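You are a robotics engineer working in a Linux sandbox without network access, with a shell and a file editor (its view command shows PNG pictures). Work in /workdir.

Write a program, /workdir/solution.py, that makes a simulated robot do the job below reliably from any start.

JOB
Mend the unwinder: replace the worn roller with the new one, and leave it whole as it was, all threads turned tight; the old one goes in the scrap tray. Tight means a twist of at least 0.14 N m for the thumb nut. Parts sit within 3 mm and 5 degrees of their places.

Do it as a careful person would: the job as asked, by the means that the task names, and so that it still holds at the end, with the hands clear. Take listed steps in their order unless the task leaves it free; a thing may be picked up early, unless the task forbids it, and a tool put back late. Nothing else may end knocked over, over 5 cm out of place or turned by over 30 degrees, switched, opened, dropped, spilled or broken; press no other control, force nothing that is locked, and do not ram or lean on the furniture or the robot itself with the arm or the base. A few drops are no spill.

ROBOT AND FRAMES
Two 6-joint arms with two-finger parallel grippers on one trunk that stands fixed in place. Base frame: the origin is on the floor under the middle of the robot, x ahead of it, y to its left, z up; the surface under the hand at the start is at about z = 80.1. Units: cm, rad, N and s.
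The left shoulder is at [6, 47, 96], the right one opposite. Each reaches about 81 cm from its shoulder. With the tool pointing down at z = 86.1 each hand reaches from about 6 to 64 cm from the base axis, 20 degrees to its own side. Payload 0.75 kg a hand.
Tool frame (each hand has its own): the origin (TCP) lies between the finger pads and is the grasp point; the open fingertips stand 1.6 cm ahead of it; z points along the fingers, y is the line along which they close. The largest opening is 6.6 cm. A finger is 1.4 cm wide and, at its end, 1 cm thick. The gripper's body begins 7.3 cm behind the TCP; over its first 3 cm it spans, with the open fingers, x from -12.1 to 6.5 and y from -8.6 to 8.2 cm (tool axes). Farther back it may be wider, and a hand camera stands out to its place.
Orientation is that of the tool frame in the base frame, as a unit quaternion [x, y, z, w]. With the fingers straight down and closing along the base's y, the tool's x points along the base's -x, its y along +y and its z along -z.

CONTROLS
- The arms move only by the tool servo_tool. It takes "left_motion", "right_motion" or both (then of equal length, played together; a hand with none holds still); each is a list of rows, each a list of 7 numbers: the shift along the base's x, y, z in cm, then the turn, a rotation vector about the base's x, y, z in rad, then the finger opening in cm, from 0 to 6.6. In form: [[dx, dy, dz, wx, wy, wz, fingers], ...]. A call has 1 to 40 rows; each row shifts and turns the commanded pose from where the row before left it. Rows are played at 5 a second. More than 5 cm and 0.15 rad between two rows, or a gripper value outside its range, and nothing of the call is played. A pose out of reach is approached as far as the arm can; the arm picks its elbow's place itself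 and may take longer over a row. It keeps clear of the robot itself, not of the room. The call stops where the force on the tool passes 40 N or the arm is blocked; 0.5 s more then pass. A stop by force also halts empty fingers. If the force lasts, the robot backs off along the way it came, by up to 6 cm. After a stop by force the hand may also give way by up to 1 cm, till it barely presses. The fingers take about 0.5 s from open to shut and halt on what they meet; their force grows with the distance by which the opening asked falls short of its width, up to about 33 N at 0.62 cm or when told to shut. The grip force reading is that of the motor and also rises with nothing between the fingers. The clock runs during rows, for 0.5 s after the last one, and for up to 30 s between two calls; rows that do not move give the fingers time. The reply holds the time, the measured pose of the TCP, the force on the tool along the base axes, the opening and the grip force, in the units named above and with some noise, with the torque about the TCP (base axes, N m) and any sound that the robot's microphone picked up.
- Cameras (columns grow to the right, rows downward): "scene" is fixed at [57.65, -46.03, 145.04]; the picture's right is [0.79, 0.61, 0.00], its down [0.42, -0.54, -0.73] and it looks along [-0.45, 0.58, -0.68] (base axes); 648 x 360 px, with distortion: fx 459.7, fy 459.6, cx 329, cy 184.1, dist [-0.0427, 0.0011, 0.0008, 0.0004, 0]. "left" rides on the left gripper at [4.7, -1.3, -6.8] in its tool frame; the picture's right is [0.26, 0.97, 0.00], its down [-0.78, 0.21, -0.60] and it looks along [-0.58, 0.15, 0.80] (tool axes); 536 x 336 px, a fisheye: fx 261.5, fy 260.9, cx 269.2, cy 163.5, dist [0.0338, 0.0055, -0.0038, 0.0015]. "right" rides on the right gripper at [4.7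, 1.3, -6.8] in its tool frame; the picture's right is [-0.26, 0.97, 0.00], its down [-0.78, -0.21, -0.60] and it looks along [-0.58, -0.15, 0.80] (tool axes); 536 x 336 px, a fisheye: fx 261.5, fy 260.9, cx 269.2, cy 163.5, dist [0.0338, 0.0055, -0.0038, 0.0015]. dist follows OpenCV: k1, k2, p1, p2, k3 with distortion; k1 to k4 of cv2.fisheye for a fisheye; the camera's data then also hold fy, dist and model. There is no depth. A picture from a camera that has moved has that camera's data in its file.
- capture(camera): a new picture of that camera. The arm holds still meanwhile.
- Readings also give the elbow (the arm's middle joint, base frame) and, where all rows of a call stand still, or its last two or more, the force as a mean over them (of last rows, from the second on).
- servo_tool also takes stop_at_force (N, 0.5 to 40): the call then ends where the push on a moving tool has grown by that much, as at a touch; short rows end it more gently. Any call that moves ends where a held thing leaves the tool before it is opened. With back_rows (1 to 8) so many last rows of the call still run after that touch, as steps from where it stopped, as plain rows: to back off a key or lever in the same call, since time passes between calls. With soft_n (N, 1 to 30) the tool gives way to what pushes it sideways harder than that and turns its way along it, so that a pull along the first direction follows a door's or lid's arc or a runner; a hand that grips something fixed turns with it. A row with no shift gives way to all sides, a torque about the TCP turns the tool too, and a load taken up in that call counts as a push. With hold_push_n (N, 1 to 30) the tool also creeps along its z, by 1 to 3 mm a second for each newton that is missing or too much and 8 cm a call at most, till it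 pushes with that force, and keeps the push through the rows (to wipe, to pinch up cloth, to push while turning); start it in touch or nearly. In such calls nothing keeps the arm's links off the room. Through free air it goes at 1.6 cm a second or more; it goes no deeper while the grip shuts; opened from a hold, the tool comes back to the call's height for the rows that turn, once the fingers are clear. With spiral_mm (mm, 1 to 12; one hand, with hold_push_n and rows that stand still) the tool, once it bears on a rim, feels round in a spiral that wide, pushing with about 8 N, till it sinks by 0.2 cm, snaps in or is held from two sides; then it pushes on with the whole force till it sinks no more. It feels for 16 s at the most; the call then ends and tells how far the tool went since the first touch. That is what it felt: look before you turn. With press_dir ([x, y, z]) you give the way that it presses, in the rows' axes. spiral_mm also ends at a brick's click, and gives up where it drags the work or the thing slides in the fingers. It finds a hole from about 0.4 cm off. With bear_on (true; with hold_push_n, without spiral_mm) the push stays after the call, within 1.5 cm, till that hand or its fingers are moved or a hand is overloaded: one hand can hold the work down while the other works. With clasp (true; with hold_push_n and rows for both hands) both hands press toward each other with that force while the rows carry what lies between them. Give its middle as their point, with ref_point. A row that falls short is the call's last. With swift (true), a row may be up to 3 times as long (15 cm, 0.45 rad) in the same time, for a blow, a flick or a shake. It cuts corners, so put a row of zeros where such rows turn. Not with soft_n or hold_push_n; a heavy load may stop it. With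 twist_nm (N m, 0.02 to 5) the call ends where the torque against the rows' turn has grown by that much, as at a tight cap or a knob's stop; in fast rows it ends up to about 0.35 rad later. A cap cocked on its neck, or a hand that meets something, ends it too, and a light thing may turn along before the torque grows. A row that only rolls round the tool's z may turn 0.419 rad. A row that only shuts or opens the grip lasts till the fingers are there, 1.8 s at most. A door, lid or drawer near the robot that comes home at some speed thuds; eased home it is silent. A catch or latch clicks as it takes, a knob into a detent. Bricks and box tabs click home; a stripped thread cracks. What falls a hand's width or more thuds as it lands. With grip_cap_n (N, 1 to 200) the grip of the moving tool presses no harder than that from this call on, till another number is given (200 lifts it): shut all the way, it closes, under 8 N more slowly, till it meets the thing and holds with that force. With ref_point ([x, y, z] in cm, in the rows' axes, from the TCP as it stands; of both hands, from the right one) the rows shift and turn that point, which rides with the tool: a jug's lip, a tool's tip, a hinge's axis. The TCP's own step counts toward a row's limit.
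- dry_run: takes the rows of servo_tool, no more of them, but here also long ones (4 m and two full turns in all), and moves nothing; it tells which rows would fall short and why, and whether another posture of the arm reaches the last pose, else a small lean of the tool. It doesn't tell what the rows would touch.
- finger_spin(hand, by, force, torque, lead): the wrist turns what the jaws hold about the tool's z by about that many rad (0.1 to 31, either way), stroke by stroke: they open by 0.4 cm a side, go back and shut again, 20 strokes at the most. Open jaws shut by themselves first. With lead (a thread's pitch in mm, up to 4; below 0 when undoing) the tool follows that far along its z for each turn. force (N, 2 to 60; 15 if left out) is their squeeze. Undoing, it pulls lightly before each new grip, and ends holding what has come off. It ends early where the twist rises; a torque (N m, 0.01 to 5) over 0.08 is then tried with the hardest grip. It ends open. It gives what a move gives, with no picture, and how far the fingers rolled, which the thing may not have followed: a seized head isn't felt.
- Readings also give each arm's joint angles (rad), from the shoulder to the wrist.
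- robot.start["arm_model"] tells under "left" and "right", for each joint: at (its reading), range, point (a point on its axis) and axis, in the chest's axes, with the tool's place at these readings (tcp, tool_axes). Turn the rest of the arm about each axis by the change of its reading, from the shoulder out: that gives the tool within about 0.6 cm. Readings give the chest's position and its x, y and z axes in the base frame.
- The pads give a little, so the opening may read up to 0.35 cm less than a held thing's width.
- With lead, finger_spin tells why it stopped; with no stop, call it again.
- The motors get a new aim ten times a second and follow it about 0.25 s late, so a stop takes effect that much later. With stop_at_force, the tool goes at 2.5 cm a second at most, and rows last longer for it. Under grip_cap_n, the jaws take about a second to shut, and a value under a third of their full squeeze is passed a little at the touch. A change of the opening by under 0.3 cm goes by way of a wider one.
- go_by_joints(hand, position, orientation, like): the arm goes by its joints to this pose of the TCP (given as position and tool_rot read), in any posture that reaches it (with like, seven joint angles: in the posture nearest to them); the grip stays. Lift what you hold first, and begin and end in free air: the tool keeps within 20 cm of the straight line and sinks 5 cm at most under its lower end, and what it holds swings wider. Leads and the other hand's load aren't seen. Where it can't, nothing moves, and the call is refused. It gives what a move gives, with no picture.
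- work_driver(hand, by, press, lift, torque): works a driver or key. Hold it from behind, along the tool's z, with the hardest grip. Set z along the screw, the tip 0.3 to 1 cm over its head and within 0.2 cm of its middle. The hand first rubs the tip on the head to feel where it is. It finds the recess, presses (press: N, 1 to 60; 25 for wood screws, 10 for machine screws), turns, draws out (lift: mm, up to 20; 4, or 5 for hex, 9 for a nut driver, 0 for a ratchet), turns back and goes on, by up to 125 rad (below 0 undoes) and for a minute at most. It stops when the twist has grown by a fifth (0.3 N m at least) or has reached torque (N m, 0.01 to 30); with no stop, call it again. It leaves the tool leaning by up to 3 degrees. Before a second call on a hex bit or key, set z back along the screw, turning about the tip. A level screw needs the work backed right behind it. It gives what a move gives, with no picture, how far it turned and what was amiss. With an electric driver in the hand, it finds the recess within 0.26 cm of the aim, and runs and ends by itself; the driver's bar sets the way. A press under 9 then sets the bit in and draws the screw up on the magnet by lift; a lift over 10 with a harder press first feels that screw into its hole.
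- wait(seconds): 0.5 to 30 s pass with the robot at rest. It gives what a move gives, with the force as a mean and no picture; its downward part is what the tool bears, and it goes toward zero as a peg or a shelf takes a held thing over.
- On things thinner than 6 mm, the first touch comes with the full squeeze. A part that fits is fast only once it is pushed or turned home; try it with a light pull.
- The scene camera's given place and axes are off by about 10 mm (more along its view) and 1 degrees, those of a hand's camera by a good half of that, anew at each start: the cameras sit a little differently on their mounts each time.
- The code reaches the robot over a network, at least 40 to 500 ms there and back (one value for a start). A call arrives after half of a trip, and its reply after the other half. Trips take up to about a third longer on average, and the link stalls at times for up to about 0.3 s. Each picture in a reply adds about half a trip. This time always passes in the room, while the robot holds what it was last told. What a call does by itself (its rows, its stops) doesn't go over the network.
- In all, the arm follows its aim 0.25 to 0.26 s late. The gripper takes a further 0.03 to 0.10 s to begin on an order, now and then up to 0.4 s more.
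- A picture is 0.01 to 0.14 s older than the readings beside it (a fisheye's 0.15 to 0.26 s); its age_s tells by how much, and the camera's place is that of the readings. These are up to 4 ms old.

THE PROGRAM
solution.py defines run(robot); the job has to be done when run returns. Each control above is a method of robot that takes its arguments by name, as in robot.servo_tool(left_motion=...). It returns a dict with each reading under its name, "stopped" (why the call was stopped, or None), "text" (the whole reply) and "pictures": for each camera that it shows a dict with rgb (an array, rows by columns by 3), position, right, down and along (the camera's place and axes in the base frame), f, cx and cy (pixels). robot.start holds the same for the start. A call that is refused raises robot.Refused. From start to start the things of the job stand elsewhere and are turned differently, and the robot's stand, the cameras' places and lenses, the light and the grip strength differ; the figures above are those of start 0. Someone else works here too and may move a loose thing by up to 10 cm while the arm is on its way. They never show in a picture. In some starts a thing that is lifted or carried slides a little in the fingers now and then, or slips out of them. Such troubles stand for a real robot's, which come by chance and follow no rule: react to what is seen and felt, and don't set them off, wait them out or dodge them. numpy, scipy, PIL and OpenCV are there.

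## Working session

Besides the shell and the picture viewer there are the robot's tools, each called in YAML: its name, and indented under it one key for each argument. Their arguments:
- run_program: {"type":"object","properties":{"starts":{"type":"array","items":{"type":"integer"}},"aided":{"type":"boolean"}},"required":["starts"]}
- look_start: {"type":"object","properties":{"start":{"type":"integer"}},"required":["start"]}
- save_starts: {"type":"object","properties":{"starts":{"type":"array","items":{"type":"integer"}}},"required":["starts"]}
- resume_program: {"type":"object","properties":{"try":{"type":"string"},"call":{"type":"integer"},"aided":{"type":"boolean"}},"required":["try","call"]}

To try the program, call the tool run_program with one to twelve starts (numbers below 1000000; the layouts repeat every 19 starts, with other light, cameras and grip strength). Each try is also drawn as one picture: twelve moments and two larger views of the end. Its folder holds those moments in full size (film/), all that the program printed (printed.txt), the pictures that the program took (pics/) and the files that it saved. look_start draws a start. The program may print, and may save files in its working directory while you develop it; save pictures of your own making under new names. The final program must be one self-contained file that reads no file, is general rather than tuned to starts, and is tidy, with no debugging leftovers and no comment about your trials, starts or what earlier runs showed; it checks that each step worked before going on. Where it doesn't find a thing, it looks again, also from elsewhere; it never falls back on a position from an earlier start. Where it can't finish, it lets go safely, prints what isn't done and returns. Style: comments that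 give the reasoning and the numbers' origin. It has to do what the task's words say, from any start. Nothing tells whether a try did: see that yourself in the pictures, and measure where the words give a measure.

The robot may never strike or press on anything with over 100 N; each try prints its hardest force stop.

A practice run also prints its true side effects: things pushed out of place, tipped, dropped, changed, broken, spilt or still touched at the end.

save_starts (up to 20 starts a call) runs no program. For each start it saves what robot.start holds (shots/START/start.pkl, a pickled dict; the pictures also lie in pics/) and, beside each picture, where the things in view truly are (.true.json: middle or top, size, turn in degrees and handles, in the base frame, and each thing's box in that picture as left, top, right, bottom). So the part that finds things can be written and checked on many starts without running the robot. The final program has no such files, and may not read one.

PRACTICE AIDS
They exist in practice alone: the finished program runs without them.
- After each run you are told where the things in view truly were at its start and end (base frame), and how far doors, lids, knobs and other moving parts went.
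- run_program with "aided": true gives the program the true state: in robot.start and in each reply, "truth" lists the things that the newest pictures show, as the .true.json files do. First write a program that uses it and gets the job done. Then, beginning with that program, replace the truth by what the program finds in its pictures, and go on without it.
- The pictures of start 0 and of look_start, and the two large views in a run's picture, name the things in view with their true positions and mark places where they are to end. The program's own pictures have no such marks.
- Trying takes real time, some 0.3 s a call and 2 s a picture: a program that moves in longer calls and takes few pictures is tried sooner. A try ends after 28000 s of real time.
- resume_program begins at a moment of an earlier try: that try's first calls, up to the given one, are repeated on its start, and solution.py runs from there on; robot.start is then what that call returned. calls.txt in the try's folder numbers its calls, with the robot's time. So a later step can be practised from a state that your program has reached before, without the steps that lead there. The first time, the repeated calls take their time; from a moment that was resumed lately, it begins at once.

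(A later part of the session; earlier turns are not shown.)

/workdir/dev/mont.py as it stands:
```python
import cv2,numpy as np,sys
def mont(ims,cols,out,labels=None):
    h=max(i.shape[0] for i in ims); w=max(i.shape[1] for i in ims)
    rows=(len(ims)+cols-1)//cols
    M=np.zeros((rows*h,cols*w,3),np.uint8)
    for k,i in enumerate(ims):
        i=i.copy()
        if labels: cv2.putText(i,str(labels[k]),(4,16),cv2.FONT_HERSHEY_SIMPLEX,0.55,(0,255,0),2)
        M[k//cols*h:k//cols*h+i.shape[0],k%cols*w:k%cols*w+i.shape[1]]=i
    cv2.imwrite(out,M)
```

View /workdir/view/unw.png

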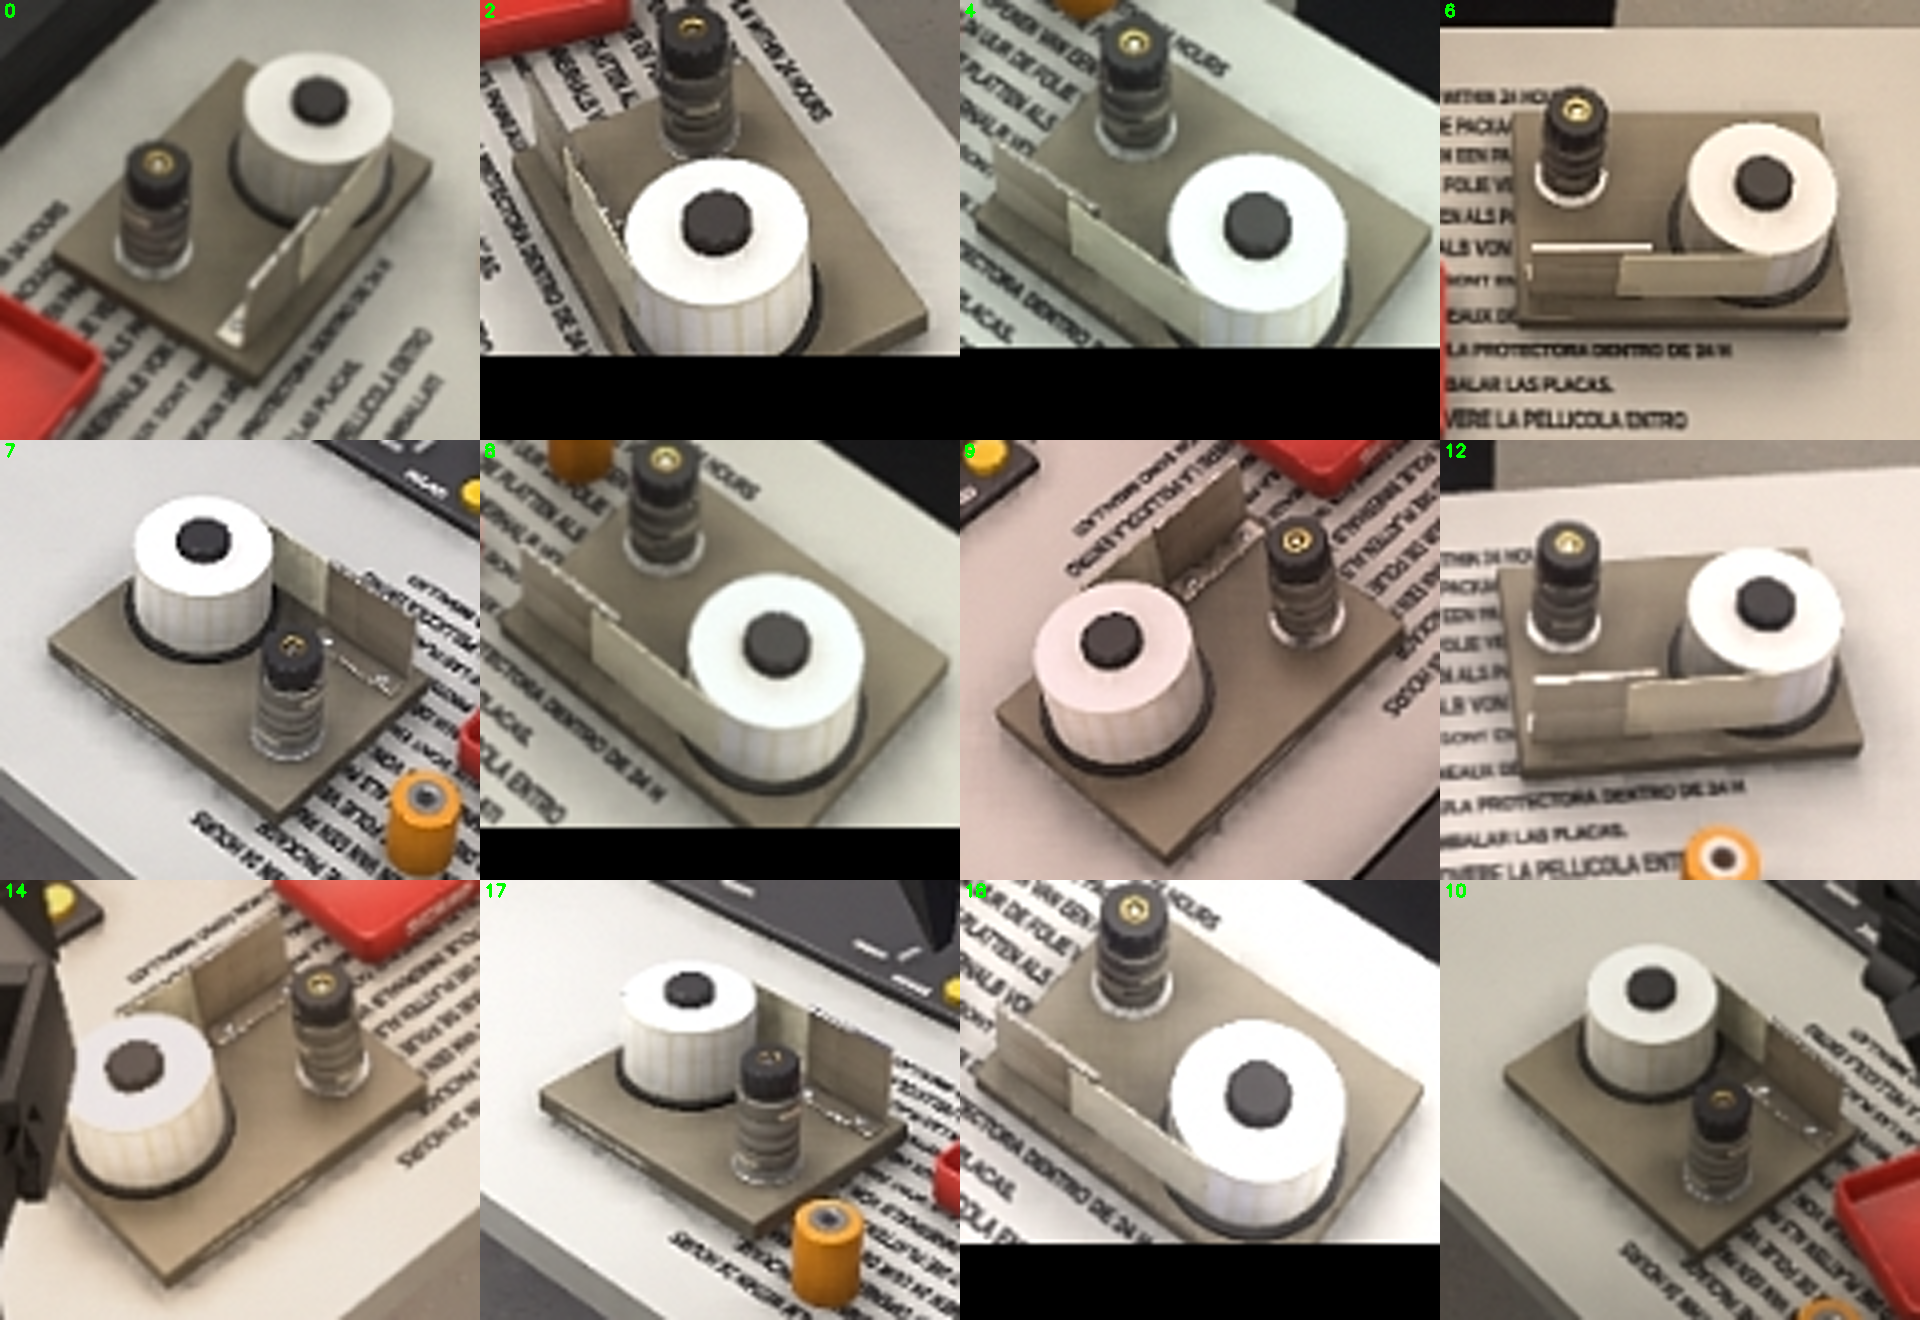

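View /workdir/view/hand.png

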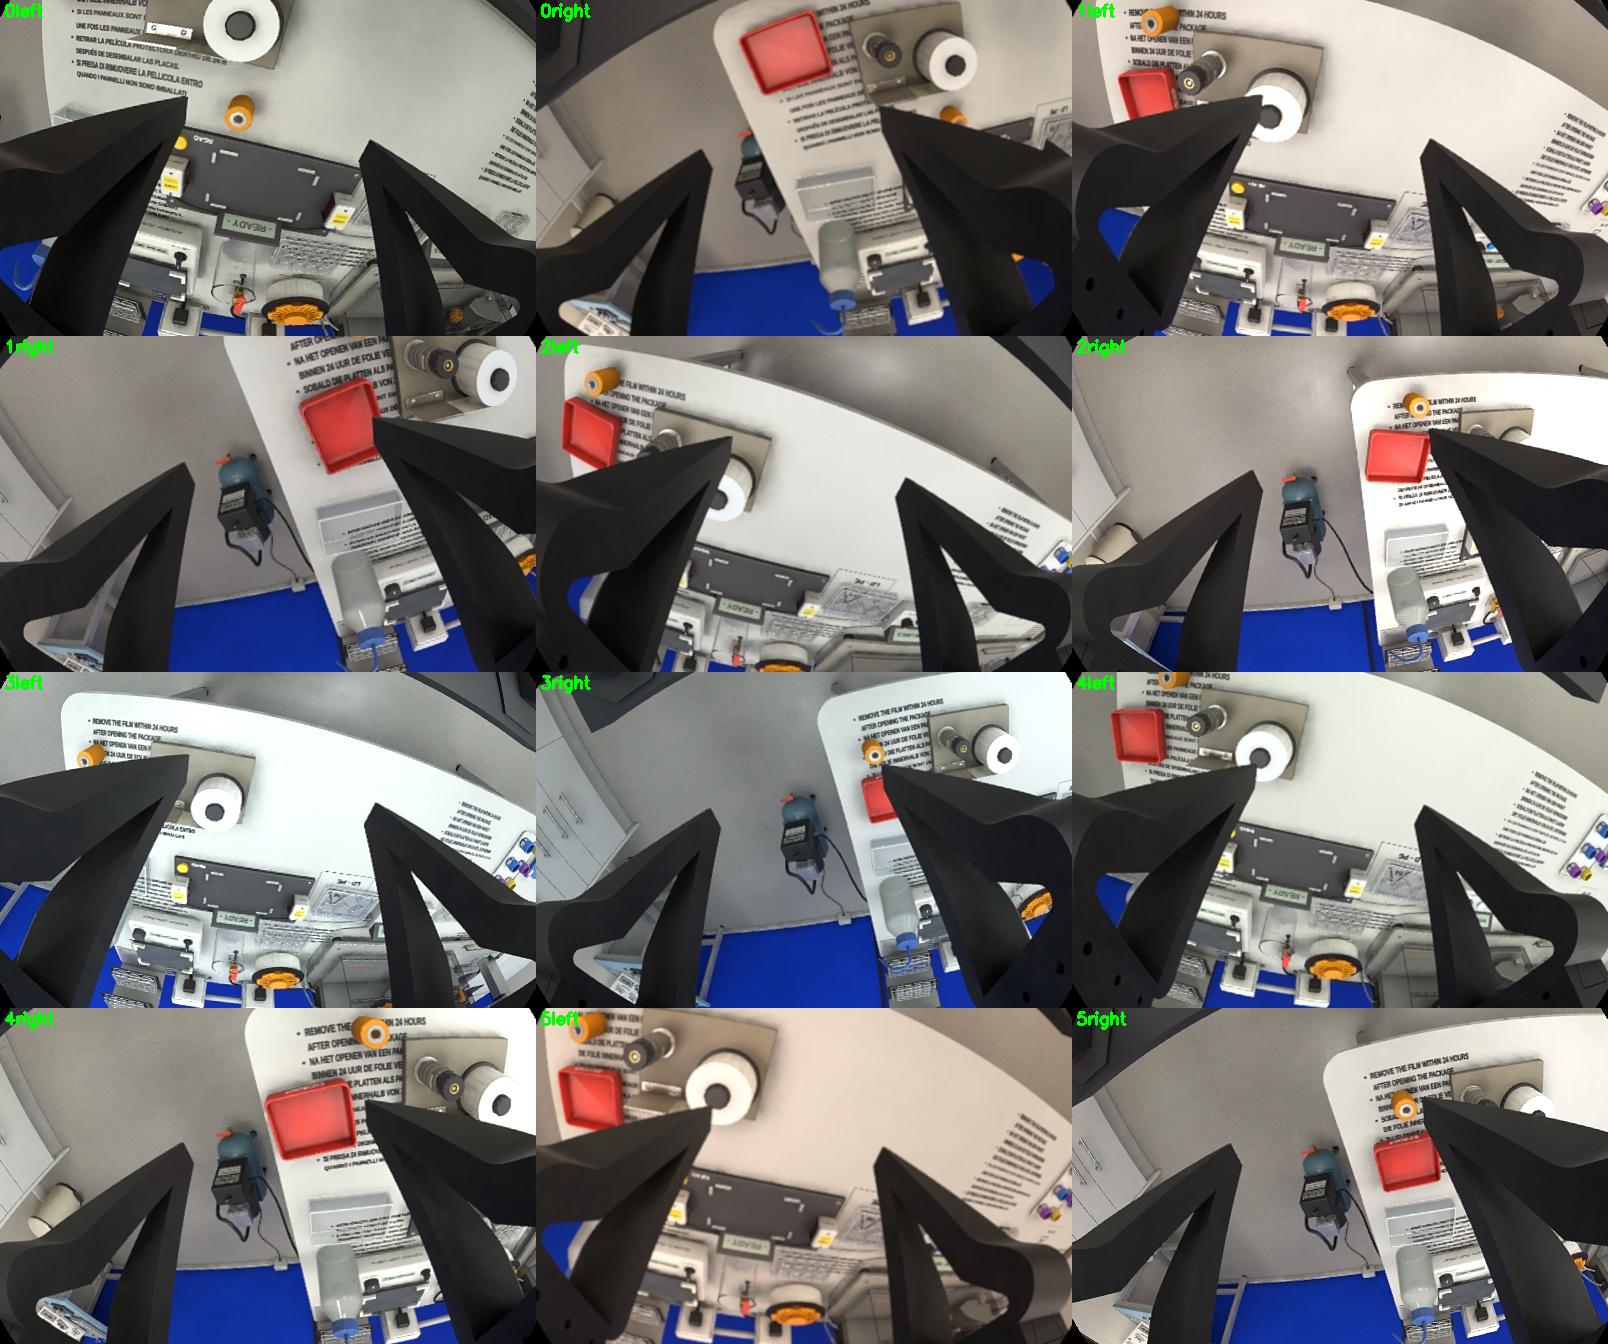

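```bash
cd /workdir; cat > dev/explore1.py <<'E'
import numpy as np, pickle, time
from scipy.spatial.transform import Rotation as Rot
DOWN=Rot.from_matrix([[-1,0,0],[0,1,0],[0,0,-1]])
LOG=[]
def run(robot):
    st=robot.start
    print([k for k in st], [m for m in dir(robot) if not m.startswith('_')])
    T={t['name']:t for t in st['truth'] if 'centre' in t} if isinstance(st['truth'],list) else st['truth']
    print(type(st['truth']), str(st['truth'])[:600])
    nut=np.array(T['thumb nut']['centre'])
    cur={'r':st}
    cmd={h:[np.array(st[h+'_position']),Rot.from_quat(st[h+'_tool_rot'])] for h in ('left','right')}
    def go(h,p,R,f=6.6,step=2.0,**k):
        d=np.array(p)-cmd[h][0]; w=(R*cmd[h][1].inv()).as_rotvec()
        n=int(max(1,np.ceil(np.linalg.norm(d)/step),np.ceil(np.linalg.norm(w)/0.12)))
        rows=[list(d/n)+list(w/n)+[f]]*n+[[0]*6+[f]]*2
        t=time.time()
        r=robot.servo_tool(**{h+'_motion':rows},**k)
        cmd[h]=[np.array(p,float),R]
        print('go',h,np.round(p,2),'->',r[h+'_position'],np.round(np.degrees((Rot.from_quat(r[h+'_tool_rot'])*R.inv()).as_rotvec()),2),r[h+'_contact_force'],r['stopped'],list(r['pictures']),'t',r['t'],round(time.time()-t,2))
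        return r
    def cap(h,tag):
        t=time.time()
        r=robot.capture(camera=h)
        LOG.append((tag,r)); print('cap',tag,round(time.time()-t,2), list(r))
        return r
    r=go('left',[30,28,105],DOWN); print(r['text'])
    for dz in (14,9,6,4):
        go('right',nut+[0,0,dz],DOWN); r=cap('right',f'z{dz}')
    print(r['text']); print(r.get('truth'))
    for yaw in (0.7,1.4,-0.7,-1.4):
        go('right',nut+[0,0,5],Rot.from_rotvec([0,0,yaw])*DOWN); cap('right',f'y{yaw}')
    go('right',nut+[0,0,5],DOWN,f=3.0); cap('right','f3')
    go('right',nut+[0,0,5],DOWN,f=0.0); cap('right','f0')
    go('right',nut+[0,0,5],DOWN,f=6.6)
    go('right',nut+[0,0,0.6],DOWN,f=5); cap('right','at')
    cap('scene','scene')
    go('right',nut+[0,0,10],DOWN,f=5)
    pickle.dump(LOG,open('log.pkl','wb'))
E
cp dev/explore1.py solution.py
```

```text
(no output)
```

run_program:
  starts: [0]
  aided: true

```text
start 0: the program ran to its end; ended at 38 s after 26 calls; force stops 0; side effects: none; picture: runs/002_start0/film.png
truly, at the start (base frame, cm): new roller middle [42.0, 6.6, 82.0], turned -75.0 degrees; thumb nut middle [29.2, -3.3, 86.8], turned -90.0 degrees; worn roller middle [29.2, -3.3, 84.0], turned -90.0 degrees; scrap tray top [27.3, -14.3, 80.4], turned 93.0 degrees; unwinder middle [31.0, 1.5, 83.7], turned -90.0 degrees; read button middle [48.2, -0.2, 81.4], slid to -0.0 (shut 0.0, open 0.4); scrap tray middle [27.3, -14.3, 81.2], turned 93.0 degrees; reagent reservoir middle [52.0, -13.5, 81.5], turned -94.0 degrees; well plate lid middle [52.0, 33.8, 81.7], turned -93.0 degrees; six-well plate middle [52.0, 33.8, 81.0], turned -93.0 degrees; shaker power switch middle [67.4, 1.8, 86.1], turned to 0.0 degrees (shut 0.0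, open 60.0); lab beaker middle [69.5, 11.5, 84.7], turned -90.0 degrees; barcode label middle [66.9, 17.6, 80.6], turned 1.0 degrees; wash bottle middle [63.5, -17.4, 90.5], turned 110.0 degrees; shaker speed dial middle [67.4, -9.6, 86.1], turned to 0.0 degrees (shut 0.0, open 300.0); twelve-well plate middle [66.8, 24.0, 81.0], turned -89.0 degrees
truly, at the end (base frame, cm): new roller middle [42.0, 6.6, 82.0], turned -75.0 degrees; thumb nut middle [29.2, -3.3, 86.8], turned -90.0 degrees; worn roller middle [29.2, -3.3, 84.0], turned -90.0 degrees; scrap tray top [27.3, -14.3, 80.4], turned 93.0 degrees; unwinder middle [31.0, 1.5, 83.7], turned -90.0 degrees; scrap tray middle [27.3, -14.3, 81.2], turned 93.0 degrees; read button middle [48.2, -0.2, 81.4], slid to -0.0 (shut 0.0, open 0.4); reagent reservoir middle [52.0, -13.5, 81.5], turned -94.0 degrees; well plate lid middle [52.0, 33.8, 81.7], turned -93.0 degrees; six-well plate middle [52.0, 33.8, 81.0], turned -93.0 degrees; labeller power switch middle [52.8, 44.9, 83.9], turned to 60.0 degrees (shut 0.0, open 60.0); wash bottle middle [63.5, -17.4, 90.5], turned 110.0 degrees; shaker power switch middle [67.4, 1.8, 86.1], turned to 0.0 degrees (shut 0.0, open 60.0); shaker speed dial middle [67.4, -9.6, 86.1], turned to 0.0 degrees (shut 0.0, open 300.0); twelve-well plate middle [66.8, 24.0, 81.0], turned -89.0 degrees; lab beaker middle [69.5, 11.5, 84.7], turned -90.0 degrees
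truly, parts that move: read button slides from 0 (shut) to 4 (open) mm: -0 at the start, -0 to -0 on the way, -0 at the end; shaker power switch turns from 0 (shut) to 60 (open) degrees: 0 at the start, 0 to 0 on the way, 0 at the end; shaker speed dial turns from 0 (shut) to 300 (open) degrees: 0 at the start, 0 to 0 on the way, 0 at the end; labeller power switch turns from 0 (shut) to 60 (open) degrees: 60 at the start, 60 to 60 on the way, 60 at the end
'labeller power switch', 'centre': [52.8, 44.9, 83.9], 'handles': [[52.8, 44.9, 84.4]], 'moves': 'turns', 'axis': [0.0, 0.0, -1.0], 'pivot': [52.8, 44.9, 83.0], 'now': 60.0, 'shut_open': [0.0, 60.0]}, {'name': 'wash bottle', 'centre': [63.5, -17.4, 90.5], 'size': [10.3, 7.4, 20.9], 'yaw': 110.0, 'tilt': 0, 'foot_top_z': [80.0, 100.9]}, {'name': 'shaker power switch', 'centre': [67.4, 1.8, 86.1], 'handles': [[67.4, 1.8, 86.6]], 'moves': 'turns', 'axis': [0.0, 0.0, -1.0], 'pivot': [67.4, 1.8, 85.2], 'now': 0.0, 'shut_open': [0.0, 60.0]}, {'name': 'shaker speed dial', 'centre': [67.4, -9.6, 86.1], 'handles': [[67.4, -9.6, 86.2]], 'moves': 'turns', 'axis': [0.0, 0.0, -1.0], 'pivot': [67.4, -9.6, 85.2], 'now': 0.0, 'shut_open': [0.0, 300.0]}, {'name': 'lab beaker', 'centre': [69.5, 11.5, 84.7], 'size': [7.5, 7.1, 9.5], 'yaw': -90.0, 'tilt': 0, 'foot_top_z': [80.0, 89.5]}, {'name': 'twelve-well plate', 'centre': [66.8, 24.0, 81.0], 'size': [12.8, 8.5, 2.0], 'yaw': -89.0, 'tilt': 0, 'foot_top_z': [80.0, 82.0]}]
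go right [29.2 -3.3 91.8] -> [28.9, -3.6, 91.63] [0.27 0.59 0.03] [-4.9, -6.3, -1.2] None [] t 14.1 1.83
cap y0.7 2.13 ['stopped', 'text', 'taken', 'truth', 'pictures']
go right [29.2 -3.3 91.8] -> [28.98, -3.57, 91.92] [-0.05  1.31  0.13] [-8.1, -13.7, -2.3] None [] t 16.8 1.53
cap y1.4 2.58 ['stopped', 'text', 'taken', 'truth', 'pictures']
go right [29.2 -3.3 91.8] -> [29.14, -3.58, 91.51] [-0.48 -0.31  0.34] [-5.5, -9.1, -3.3] None [] t 21.9 3.21
cap y-0.7 1.9 ['stopped', 'text', 'taken', 'truth', 'pictures']
go right [29.2 -3.3 91.8] -> [29.16, -3.6, 91.89] [-1.15 -0.83  0.03] [-5.1, -12.2, -1.8] None [] t 24.6 2.32
cap y-1.4 2.13 ['stopped', 'text', 'taken', 'truth', 'pictures']
go right [29.2 -3.3 91.8] -> [29.07, -3.4, 91.56] [-0.23 -0.34 -0.23] [3.4, 6.8, 2.4] None [] t 28.5 2.54
cap f3 2.69 ['stopped', 'text', 'taken', 'truth', 'pictures']
go right [29.2 -3.3 91.8] -> [28.97, -3.47, 91.41] [-0.23  0.11  0.34] [3.4, 8.0, 2.8] None [] t 30.5 1.5
cap f0 2.05 ['stopped', 'text', 'taken', 'truth', 'pictures']
go right [29.2 -3.3 91.8] -> [28.98, -3.51, 91.4] [-0.34  0.11  0.34] [-3.0, -5.9, -1.7] None [] t 33.1 1.83
go right [29.2 -3.3 87.4] -> [29.01, -3.46, 88.01] [ 0.69 -0.46  0.34] [0.0, 2.2, 4.2] None [] t 34.8 1.59
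cap at 2.36 ['stopped', 'text', 'taken', 'truth', 'pictures']
cap scene 1.66 ['stopped', 'text', 'taken', 'truth', 'pictures']
go right [29.2 -3.3 96.8] -> [29.01, -3.46, 94.88] [-1.72  0.8   0.34] [0.8, 1.5, -7.0] None [] t 37.7 1.62
```

```bash
cd /workdir; ls runs/002_start0 runs/002_start0/*/ ; cut -c1-260 runs/002_start0/printed.txt | head -70; cat runs/002_start0/calls.txt | cut -c1-200 | head -8
```

```text
runs/002_start0:
calls.txt
film
film.png
log.pkl
pics
printed.txt
solution.py

runs/002_start0/film/:
00_0s.png
01_6s.png
02_6s.png
03_11s.png
04_17s.png
05_22s.png
06_22s.png
07_29s.png
08_35s.png
09_35s.png
10_35s.png
11_38s.png

runs/002_start0/pics/:
000_left.json
000_left.png
000_right.json
000_right.png
000_scene.json
000_scene.png
004_right.json
004_right.png
006_right.json
006_right.png
008_right.json
008_right.png
011_right.json
011_right.png
013_right.json
013_right.png
016_right.json
016_right.png
018_right.json
018_right.png
021_right.json
021_right.png
024_right.json
024_right.png
026_right.json
026_right.png
030_right.json
030_right.png
031_scene.json
031_scene.png
['stopped', 'text', 't', 'left_position', 'left_tool_rot', 'left_contact_force', 'left_torque', 'left_opening', 'left_grasp_force', 'left_joint angles', 'left_elbow', 'right_position', 'right_tool_rot', 'right_contact_force', 'right_torque', 'right_opening', '
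<class 'list'> [{'name': 'new roller', 'centre': [42.0, 6.6, 82.0], 'size': [3.0, 3.0, 4.0], 'yaw': -75.0, 'tilt': 0, 'foot_top_z': [80.0, 84.0]}, {'name': 'thumb nut', 'centre': [29.2, -3.3, 86.8], 'size': [2.8, 2.8, 1.4], 'yaw': -90.0, 'tilt': 0, 'foot_top_z
go left [ 30  28 105] -> [30.25, 27.7, 105.19] [-0.23  0.23  0.  ] [9.6, -7.8, 3.4] None [] t 3.1 2.06
t: 3.1
left_position: [30.25, 27.7, 105.19]
left_tool_rot: [0.0, 1.0, -0.002, -0.002]
left_contact_force: [9.6, -7.8, 3.4]
left_mean force: [8.9, -8.31, 3.19]
left_torque: [-0.18, -0.12, 0.01]
left_opening: 6.59
left_grasp_force: 0.0
left_joint angles: [0.67, -0.162, 0.0, 1.778, 0.005, 1.525, 0.668]
left_elbow: [6.81, 46.56, 126.66]
right_position: [26.34, -12.16, 107.62]
right_tool_rot: [-0.001, 1.0, -0.004, -0.004]
right_contact_force: [-0.2, -1.4, -0.2]
right_mean force: [-0.57, -1.4, -0.74]
right_torque: [-0.04, -0.04, -0.06]
right_opening: 6.59
right_grasp_force: 0.1
right_joint angles: [1.042, 0.161, 0.0, 1.312, 0.003, 1.679, 1.038]
right_elbow: [11.53, -38.05, 125.03]
left joints allow a turn about the tool's z of: [3.665, -2.269]
chest position: [-0.01, -0.01, 96.0]
chest axes: [[1.0, 0.0, 0.0], [0.0, 1.0, 0.0], [0.0, 0.0, 1.0]]
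go right [ 29.2  -3.3 100.8] -> [29.03, -3.62, 100.99] [0.   0.11 0.11] [-8.0, -15.7, -4.5] None [] t 5.4 1.33
cap z14 2.87 ['stopped', 'text', 'taken', 'truth', 'pictures']
go right [29.2 -3.3 95.8] -> [29.09, -3.52, 96.32] [ 0.69 -0.34  0.11] [0.6, 0.7, 3.8] None [] t 7.7 1.22
cap z9 2.14 ['stopped', 'text', 'taken', 'truth', 'pictures']
go right [29.2 -3.3 92.8] -> [29.09, -3.5, 93.24] [ 0.69 -0.34  0.11] [1.0, 1.1, 6.0] None [] t 9.6 1.22
cap z6 2.02 ['stopped', 'text', 'taken', 'truth', 'pictures']
go right [29.2 -3.3 90.8] -> [29.06, -3.43, 91.28] [ 0.69 -0.34  0.11] [1.5, 2.3, 5.7] None [] t 11.4 0.89
cap z4 2.24 ['stopped', 'text', 'taken', 'truth', 'pictures']
taken
[{'name': 'new roller', 'centre': [42.0, 6.6, 82.0], 'size': [3.0, 3.0, 4.0], 'yaw': -75.0, 'tilt': 0, 'foot_top_z': [80.0, 84.0]}, {'name': 'thumb nut', 'centre': [29.2, -3.3, 86.8], 'size': [2.8, 2.8, 1.4], 'yaw': -90.0, 'tilt': 0, 'foot_top_z': [86.1, 87.5]
go right [29.2 -3.3 91.8] -> [28.9, -3.6, 91.63] [0.27 0.59 0.03] [-4.9, -6.3, -1.2] None [] t 14.1 1.83
cap y0.7 2.13 ['stopped', 'text', 'taken', 'truth', 'pictures']
go right [29.2 -3.3 91.8] -> [28.98, -3.57, 91.92] [-0.05  1.31  0.13] [-8.1, -13.7, -2.3] None [] t 16.8 1.53
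cap y1.4 2.58 ['stopped', 'text', 'taken', 'truth', 'pictures']
go right [29.2 -3.3 91.8] -> [29.14, -3.58, 91.51] [-0.48 -0.31  0.34] [-5.5, -9.1, -3.3] None [] t 21.9 3.21
cap y-0.7 1.9 ['stopped', 'text', 'taken', 'truth', 'pictures']
go right [29.2 -3.3 91.8] -> [29.16, -3.6, 91.89] [-1.15 -0.83  0.03] [-5.1, -12.2, -1.8] None [] t 24.6 2.32
cap y-1.4 2.13 ['stopped', 'text', 'taken', 'truth', 'pictures']
go right [29.2 -3.3 91.8] -> [29.07, -3.4, 91.56] [-0.23 -0.34 -0.23] [3.4, 6.8, 2.4] None [] t 28.5 2.54
cap f3 2.69 ['stopped', 'text', 'taken', 'truth', 'pictures']
go right [29.2 -3.3 91.8] -> [28.97, -3.47, 91.41] [-0.23  0.11  0.34] [3.4, 8.0, 2.8] None [] t 30.5 1.5
cap f0 2.05 ['stopped', 'text', 'taken', 'truth', 'pictures']
go right [29.2 -3.3 91.8] -> [28.98, -3.51, 91.4] [-0.34  0.11  0.34] [-3.0, -5.9, -1.7] None [] t 33.1 1.83
go right [29.2 -3.3 87.4] -> [29.01, -3.46, 88.01] [ 0.69 -0.46  0.34] [0.0, 2.2, 4.2] None [] t 34.8 1.59
cap at 2.36 ['stopped', 'text', 'taken', 'truth', 'pictures']
cap scene 1.66 ['stopped', 'text', 'taken', 'truth', 'pictures']
go right [29.2 -3.3 96.8] -> [29.01, -3.46, 94.88] [-1.72  0.8   0.34] [0.8, 1.5, -7.0] None [] t 37.7 1.62
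1 3.1 s servo_tool
2 5.4 s servo_tool
3 5.8 s capture
4 7.7 s servo_tool
5 7.9 s capture
6 9.6 s servo_tool
7 9.9 s capture
8 11.4 s servo_tool
```

View /workdir/runs/002_start0/film.png

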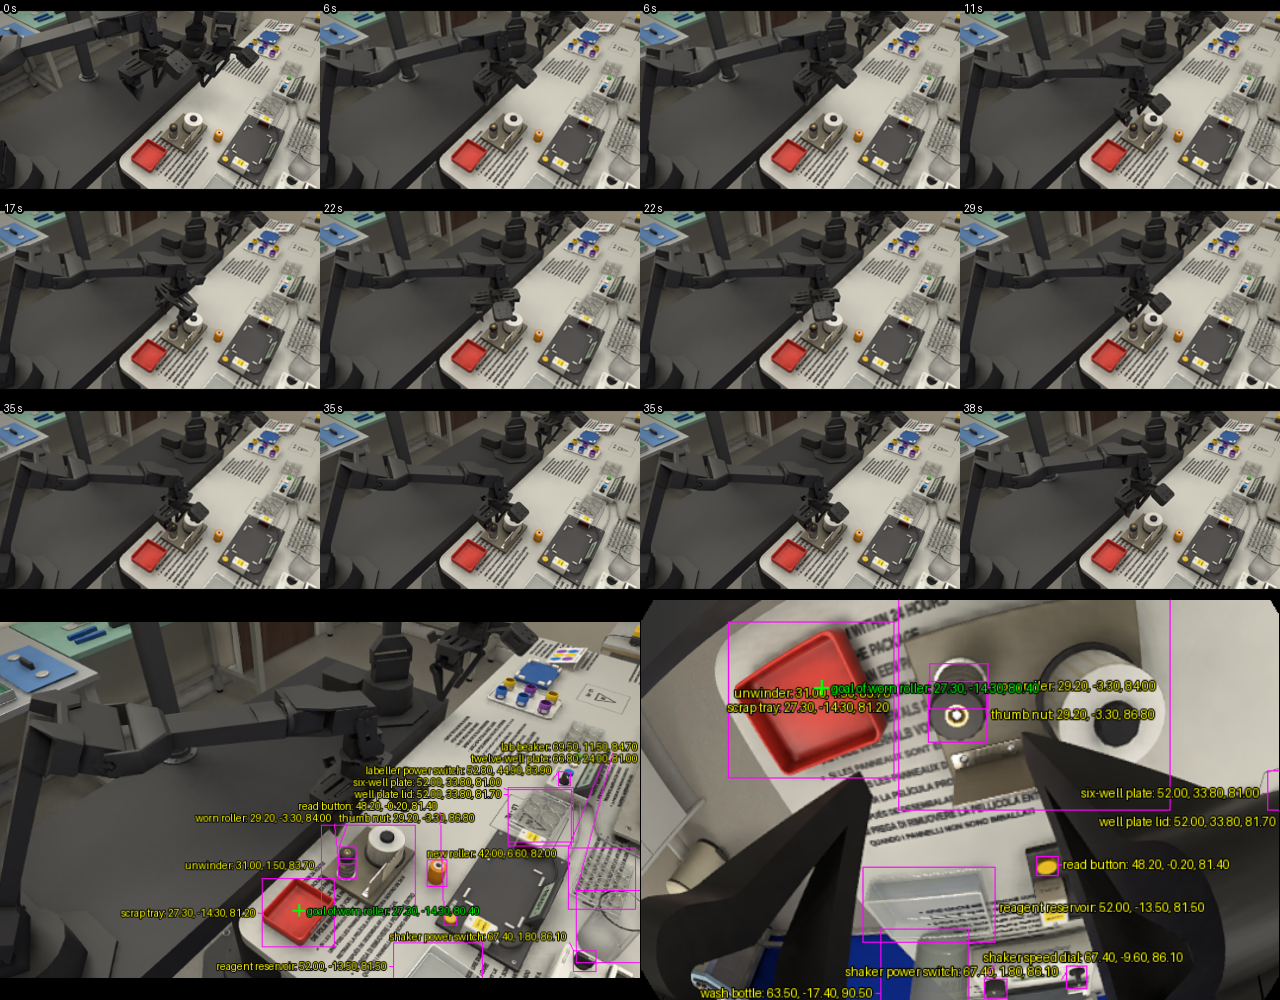

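```bash
cd /workdir; cat > dev/cam.py <<'E'
import numpy as np, cv2
def axes(p): return np.array([p['right'],p['down'],p['along']],float)
def project_cam(p,X):
    X=np.atleast_2d(X); d=p['dist']
    if p['model']=='fisheye':
        r=np.hypot(X[:,0],X[:,1]); th=np.arctan2(r,X[:,2]); t2=th*th
        s=th*(1+t2*(d[0]+t2*(d[1]+t2*(d[2]+t2*d[3]))))/np.maximum(r,1e-9)
        x,y=X[:,0]*s,X[:,1]*s
    else:
        a,b=X[:,0]/X[:,2],X[:,1]/X[:,2]; r2=a*a+b*b; k=1+r2*(d[0]+r2*(d[1]+r2*d[4]))
        x=a*k+2*d[2]*a*b+d[3]*(r2+2*a*a); y=b*k+d[2]*(r2+2*b*b)+2*d[3]*a*b
    return np.c_[p['f']*x+p['cx'],p['fy']*y+p['cy']]
def project(p,W): return project_cam(p,(np.atleast_2d(W)-p['position'])@axes(p).T)
def circle(c,r,n=48):
    a=np.linspace(0,2*np.pi,n,endpoint=False); return np.array(c)+r*np.c_[np.cos(a),np.sin(a),0*a]
def draw(im,uv,S=1,col=(0,255,0),closed=True):
    cv2.polylines(im,[np.round(((uv+0.5)*S-0.5)*16).astype(np.int32)],closed,col,1,cv2.LINE_AA,4)
E
python3 - <<'E'
import sys,pickle; sys.path.insert(0,'dev')
from mont import *; from cam import *
L=pickle.load(open('runs/002_start0/log.pkl','rb'))
ims=[];lab=[]
for tag,r in L[:-1]:
    p=r['pictures']['right']; im=p['rgb'][:,:,::-1].copy()
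    for z,rr in((87.5,1.4),(86,1.5),(82,1.5)): draw(im,project(p,circle([29.2,-3.3,z],rr)))
    ims.append(im);lab.append(tag)
mont(ims,3,'view/a.png',lab)
print(L[0][1]['taken'])
p=L[-2][1]['pictures']['right']; cv2.imwrite('view/b.png',cv2.resize(p['rgb'][:,:,::-1],None,fx=3,fy=3,interpolation=cv2.INTER_CUBIC))
E
head -1 runs/002_start0/printed.txt | cut -c250-900
```

```text
opening', 'right_grasp_force', 'right_joint angles', 'right_elbow', 'chest position', 'chest axes', 'truth', 'pictures', 'arm_model'] ['Refused', 'start']
```

View /workdir/view/a.png

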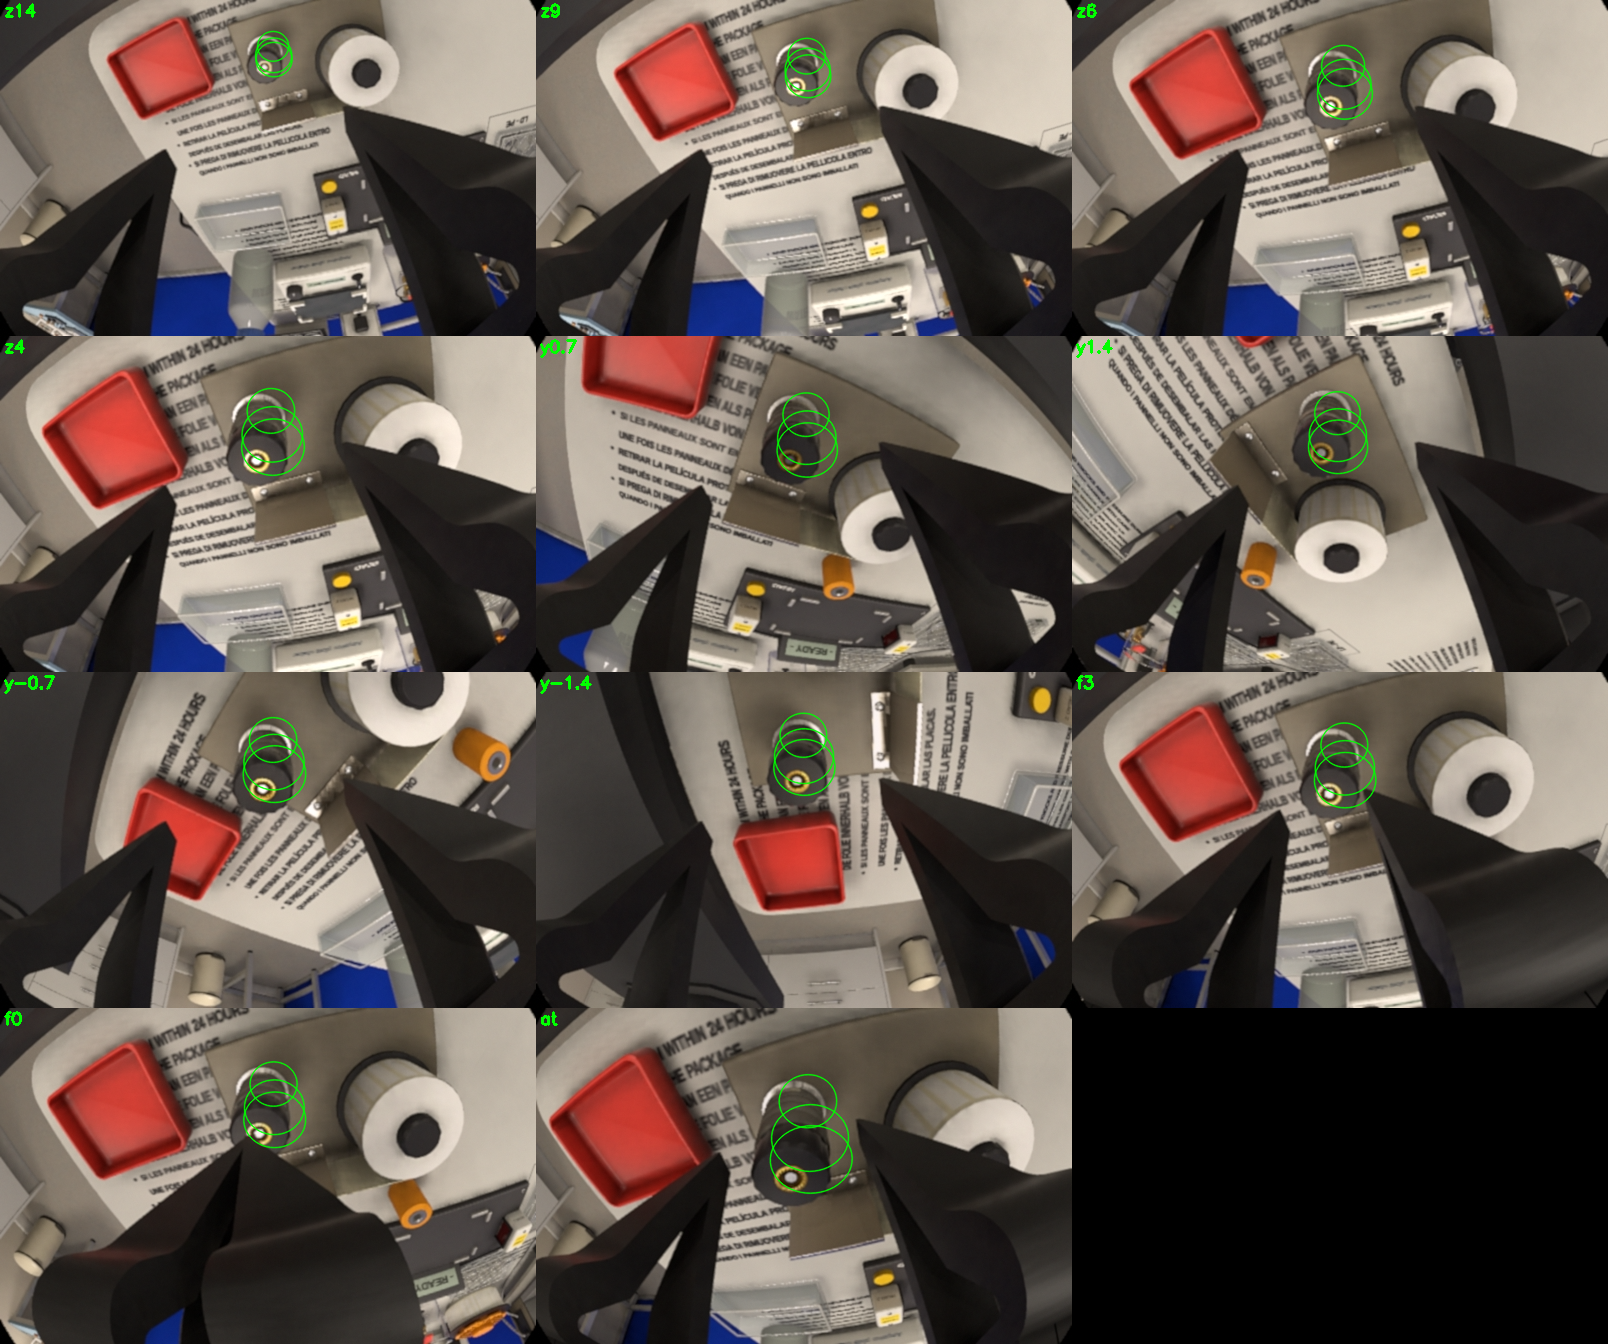

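```bash
cd /workdir; cat > dev/head.py <<'E'
import numpy as np, pickle, time
from scipy.spatial.transform import Rotation as Rot
DOWN=Rot.from_matrix([[-1,0,0],[0,1,0],[0,0,-1]])
LOG=[]
np.set_printoptions(precision=2,suppress=True,linewidth=200)
def truth(r,name):
    for t in r.get('truth',[]):
        if t['name']==name and 'centre' in t: return t
class H:
    def __init__(s,robot,h):
        s.robot=robot; s.h=h; s.take(robot.start); s.cp=s.p.copy(); s.cR=s.R; s.f=6.6
    def take(s,r):
        s.r=r; s.p=np.array(r[s.h+'_position']); s.R=Rot.from_quat(r[s.h+'_tool_rot'])
    def show(s,tag):
        r=s.r;h=s.h
        print(f"{tag:10s} t={r['t']:.1f} cmd{s.cp} p{s.p} e{s.p-s.cp} rot{np.degrees((s.R*s.cR.inv()).as_rotvec())} F{r[h+'_contact_force']} T{r[h+'_torque']} op {r[h+'_opening']} g {r[h+'_grasp_force']} {r['stopped'] or ''}")
    def go(s,p,R=None,f=None,step=2.0,still=2,tag='go',**k):
        R=s.cR if R is None else R; s.f=f=s.f if f is None else f
        d=np.array(p)-s.cp; w=(R*s.cR.inv()).as_rotvec()
        n=int(max(1,np.ceil(np.linalg.norm(d)/step),np.ceil(np.linalg.norm(w)/0.12)))
        rows=[list(d/n)+list(w/n)+[f]]*n+[[0]*6+[f]]*still
        s.take(s.robot.servo_tool(**{s.h+'_motion':rows},**k))
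        s.cp=np.array(p,float); s.cR=R; s.show(tag); return s.r
    def wait(s,t):
        s.take(s.robot.wait(seconds=t)); s.show('wait')
    def settle(s,p,R,n=4,tol=0.06):
        for i in range(n):
            e=np.array(p)-s.p; w=(R*s.R.inv())
            if np.abs(e).max()<tol and w.magnitude()<0.006: break
            s.go(s.cp+0.8*e,Rot.from_rotvec(0.8*w.as_rotvec())*s.cR,tag='settle')
    def cap(s,tag,cam=None):
        r=s.robot.capture(camera=cam or s.h); LOG.append((tag,r,s.r))
        for n in ('thumb nut','worn roller','new roller'):
            t=truth(r,n)
            if t: print('      ',tag,n,t['centre'],t['yaw'],t['tilt'])
        pickle.dump(LOG,open('log.pkl','wb'))
        return r
def extra(r):
    return ' | '.join(l for l in r['text'].split('\n') if not l.startswith(('left_','right_','chest','t:')))
E
cat dev/head.py > solution.py; cat >> solution.py <<'E'
def run(robot):
    L=H(robot,'left'); R=H(robot,'right')
    nut=np.array(truth(robot.start,'thumb nut')['centre'])
    L.go([30,28,105],DOWN)
    R.go(nut+[0,0,10],DOWN); R.wait(1); R.wait(3)
    for ax in (2,0,1):
        for d in (0.2,0.2,0.2,0.2,0.5,0.5,-0.2,-0.2,-0.2,-0.2,-0.5,-0.5):
            v=np.zeros(3); v[ax]=d
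            R.go(R.cp+v,tag=f'ax{ax} {d}')
    R.go(nut+[0,0,5]); R.wait(2)
    R.go(nut+[0,0,10]); R.wait(2)
    R.go(nut+[0,0,3],f=4.5)
    R.settle(nut+[0,0,3],DOWN)
    R.cap('pre')
    R.go(R.cp+[0,0,-2.3],step=0.7)
    R.settle(nut+[0,0,0.7],DOWN)
    R.cap('at')
    R.go(R.cp,f=0,still=4); R.cap('shut')
    r=robot.finger_spin(hand='right',by=-6.0,force=20,torque=0.6,lead=-1.0); R.take(r); R.show('spin'); print(extra(r)); R.cap('spun')
    r=robot.finger_spin(hand='right',by=-31.0,force=20,lead=-1.0); R.take(r); R.show('spin'); print(extra(r)); R.cap('spun')
E
```

```text
(no output)
```

run_program:
  starts: [0]
  aided: true

```text
start 0: the program ran to its end; ended at 202 s after 62 calls; force stops 0; side effects: roller worn is still touched; feed nut is still touched; picture: runs/003_start0/film.png
truly, at the start (base frame, cm): new roller middle [42.0, 6.6, 82.0], turned -75.0 degrees; thumb nut middle [29.2, -3.3, 86.8], turned -90.0 degrees; worn roller middle [29.2, -3.3, 84.0], turned -90.0 degrees; scrap tray top [27.3, -14.3, 80.4], turned 93.0 degrees; unwinder middle [31.0, 1.5, 83.7], turned -90.0 degrees; read button middle [48.2, -0.2, 81.4], slid to -0.0 (shut 0.0, open 0.4); scrap tray middle [27.3, -14.3, 81.2], turned 93.0 degrees; reagent reservoir middle [52.0, -13.5, 81.5], turned -94.0 degrees; well plate lid middle [52.0, 33.8, 81.7], turned -93.0 degrees; six-well plate middle [52.0, 33.8, 81.0], turned -93.0 degrees; shaker power switch middle [67.4, 1.8, 86.1], turned to 0.0 degrees (shut 0.0, open 60.0); lab beaker middle [69.5, 11.5, 84.7], turned -90.0 degrees; barcode label middle [66.9, 17.6, 80.6], turned 1.0 degrees; wash bottle middle [63.5, -17.4, 90.5], turned 110.0 degrees; shaker speed dial middle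 [67.4, -9.6, 86.1], turned to 0.0 degrees (shut 0.0, open 300.0); twelve-well plate middle [66.8, 24.0, 81.0], turned -89.0 degrees
truly, at the end (base frame, cm): new roller middle [42.0, 6.6, 82.0], turned -75.0 degrees; thumb nut middle [29.2, -3.3, 86.8], turned -90.0 degrees; worn roller middle [29.2, -3.3, 84.0], turned -122.0 degrees; scrap tray top [27.3, -14.3, 80.4], turned 93.0 degrees; unwinder middle [31.0, 1.5, 83.7], turned -90.0 degrees; scrap tray middle [27.3, -14.3, 81.2], turned 93.0 degrees; read button middle [48.2, -0.2, 81.4], slid to -0.0 (shut 0.0, open 0.4); reagent reservoir middle [52.0, -13.5, 81.5], turned -94.0 degrees; well plate lid middle [52.0, 33.8, 81.7], turned -93.0 degrees; six-well plate middle [52.0, 33.8, 81.0], turned -93.0 degrees; labeller power switch middle [52.8, 44.9, 83.9], turned to 60.0 degrees (shut 0.0, open 60.0); wash bottle middle [63.5, -17.4, 90.5], turned 110.0 degrees; shaker power switch middle [67.4, 1.8, 86.1], turned to 0.0 degrees (shut 0.0, open 60.0); lab beaker middle [69.5, 11.5, 84.7], turned -90.0 degrees; barcode label middle [66.9, 17.6, 80.6], turned 1.0 degrees; plate shaker middle [73.5, -4.0, 82.6], turned -90.0 degrees
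truly, parts that move: read button slides from 0 (shut) to 4 (open) mm: -0 at the start, -0 to -0 on the way, -0 at the end; shaker power switch turns from 0 (shut) to 60 (open) degrees: 0 at the start, 0 to 0 on the way, 0 at the end; shaker speed dial turns from 0 (shut) to 300 (open) degrees: 0 at the start, 0 to 0 on the way, 0 at the end; labeller power switch turns from 0 (shut) to 60 (open) degrees: 60 at the start, 60 to 60 on the way, 60 at the end
t=75.1 cmd[29.34 -2.76 89.47] p[29.29 -3.27 89.79] e[-0.05 -0.51  0.32] rot[ 0.39 -0.39 -0.  ] F[-7.0, -13.5, -0.5] T[0.25, -0.18, 0.01] op 4.49 g 0.0 
settle     t=76.5 cmd[29.27 -2.79 89.48] p[29.24 -3.2  89.75] e[-0.03 -0.41  0.27] rot[ 0.6  -0.25 -0.  ] F[-6.6, -11.8, 0.0] T[0.26, -0.23, 0.01] op 4.49 g 0.0 
       pre thumb nut [29.2, -3.3, 86.8] -90.0 0
       pre worn roller [29.2, -3.3, 84.0] -90.0 0
       pre new roller [42.0, 6.6, 82.0] -75.0 0
go         t=78.8 cmd[29.27 -2.79 87.18] p[29.31 -2.94 87.9 ] e[ 0.04 -0.15  0.72] rot[ 0.83 -0.48 -0.  ] F[0.9, 0.4, 4.6] T[-0.31, 0.09, 0.07] op 4.49 g 0.0 
settle     t=80.2 cmd[29.18 -3.08 86.86] p[29.14 -3.23 87.41] e[-0.04 -0.15  0.55] rot[ 0.62 -0.23  0.11] F[1.1, 2.4, 4.4] T[-0.28, 0.16, 0.05] op 4.49 g 0.1 
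settle     t=81.5 cmd[29.23 -3.13 86.93] p[29.11 -3.27 87.33] e[-0.12 -0.14  0.4 ] rot[ 0.41 -0.05  0.21] F[-0.4, -0.5, 3.1] T[-0.16, 0.05, -0.01] op 4.49 g 0.1 
settle     t=82.8 cmd[29.3  -3.16 87.07] p[29.2  -3.36 87.3 ] e[-0.1  -0.2   0.23] rot[-0.   -0.09  0.41] F[3.2, 4.7, 3.4] T[-0.27, 0.23, -0.01] op 4.49 g 0.1 
settle     t=84.2 cmd[29.3  -3.11 87.23] p[29.2  -3.37 87.25] e[-0.1  -0.26  0.02] rot[-0.37 -0.09  0.25] F[1.4, 2.9, 1.7] T[-0.14, 0.06, 0.03] op 4.49 g 0.1 
       at thumb nut [29.2, -3.3, 86.8] -90.0 0
       at worn roller [29.2, -3.3, 84.0] -90.0 0
       at new roller [42.0, 6.6, 82.0] -75.0 0
go         t=86.5 cmd[29.3  -3.11 87.23] p[29.19 -3.45 87.16] e[-0.11 -0.34 -0.07] rot[-0.25  0.14  0.14] F[5.1, 5.7, 6.5] T[-0.37, 0.28, 0.01] op 2.85 g 33.1 
       shut thumb nut [29.2, -3.3, 86.8] -90.0 0
       shut worn roller [29.2, -3.3, 84.0] -90.0 0
       shut new roller [42.0, 6.6, 82.0] -75.0 0
spin       t=171.6 cmd[29.3  -3.11 87.23] p[29.53 -3.4  84.83] e[ 0.23 -0.29 -2.4 ] rot[  -0.25   -1.85 -148.05] F[-1.6, -2.7, 0.2] T[0.28, -0.15, 0.02] op 6.62 g 0.0 
fingers rolled: -5.149 | strokes: 6
       spun thumb nut [29.2, -3.3, 86.8] -90.0 0
       spun worn roller [29.2, -3.3, 84.0] -156.0 0
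       spun new roller [42.0, 6.6, 82.0] -75.0 0
spin       t=201.2 cmd[29.3  -3.11 87.23] p[29.46 -3.44 84.98] e[ 0.16 -0.33 -2.25] rot[  -0.1    -2.31 -148.18] F[1.4, 3.3, 1.9] T[-0.14, 0.08, -0.05] op 2.9 g 18.5 the arm has no room for the strokes
fingers rolled: -0.593 | strokes: 3 | stopped: the arm has no room for the strokes
       spun thumb nut [29.2, -3.3, 86.8] -90.0 0
       spun worn roller [29.2, -3.3, 84.0] -122.0 1
       spun new roller [42.0, 6.6, 82.0] -75.0 0
```

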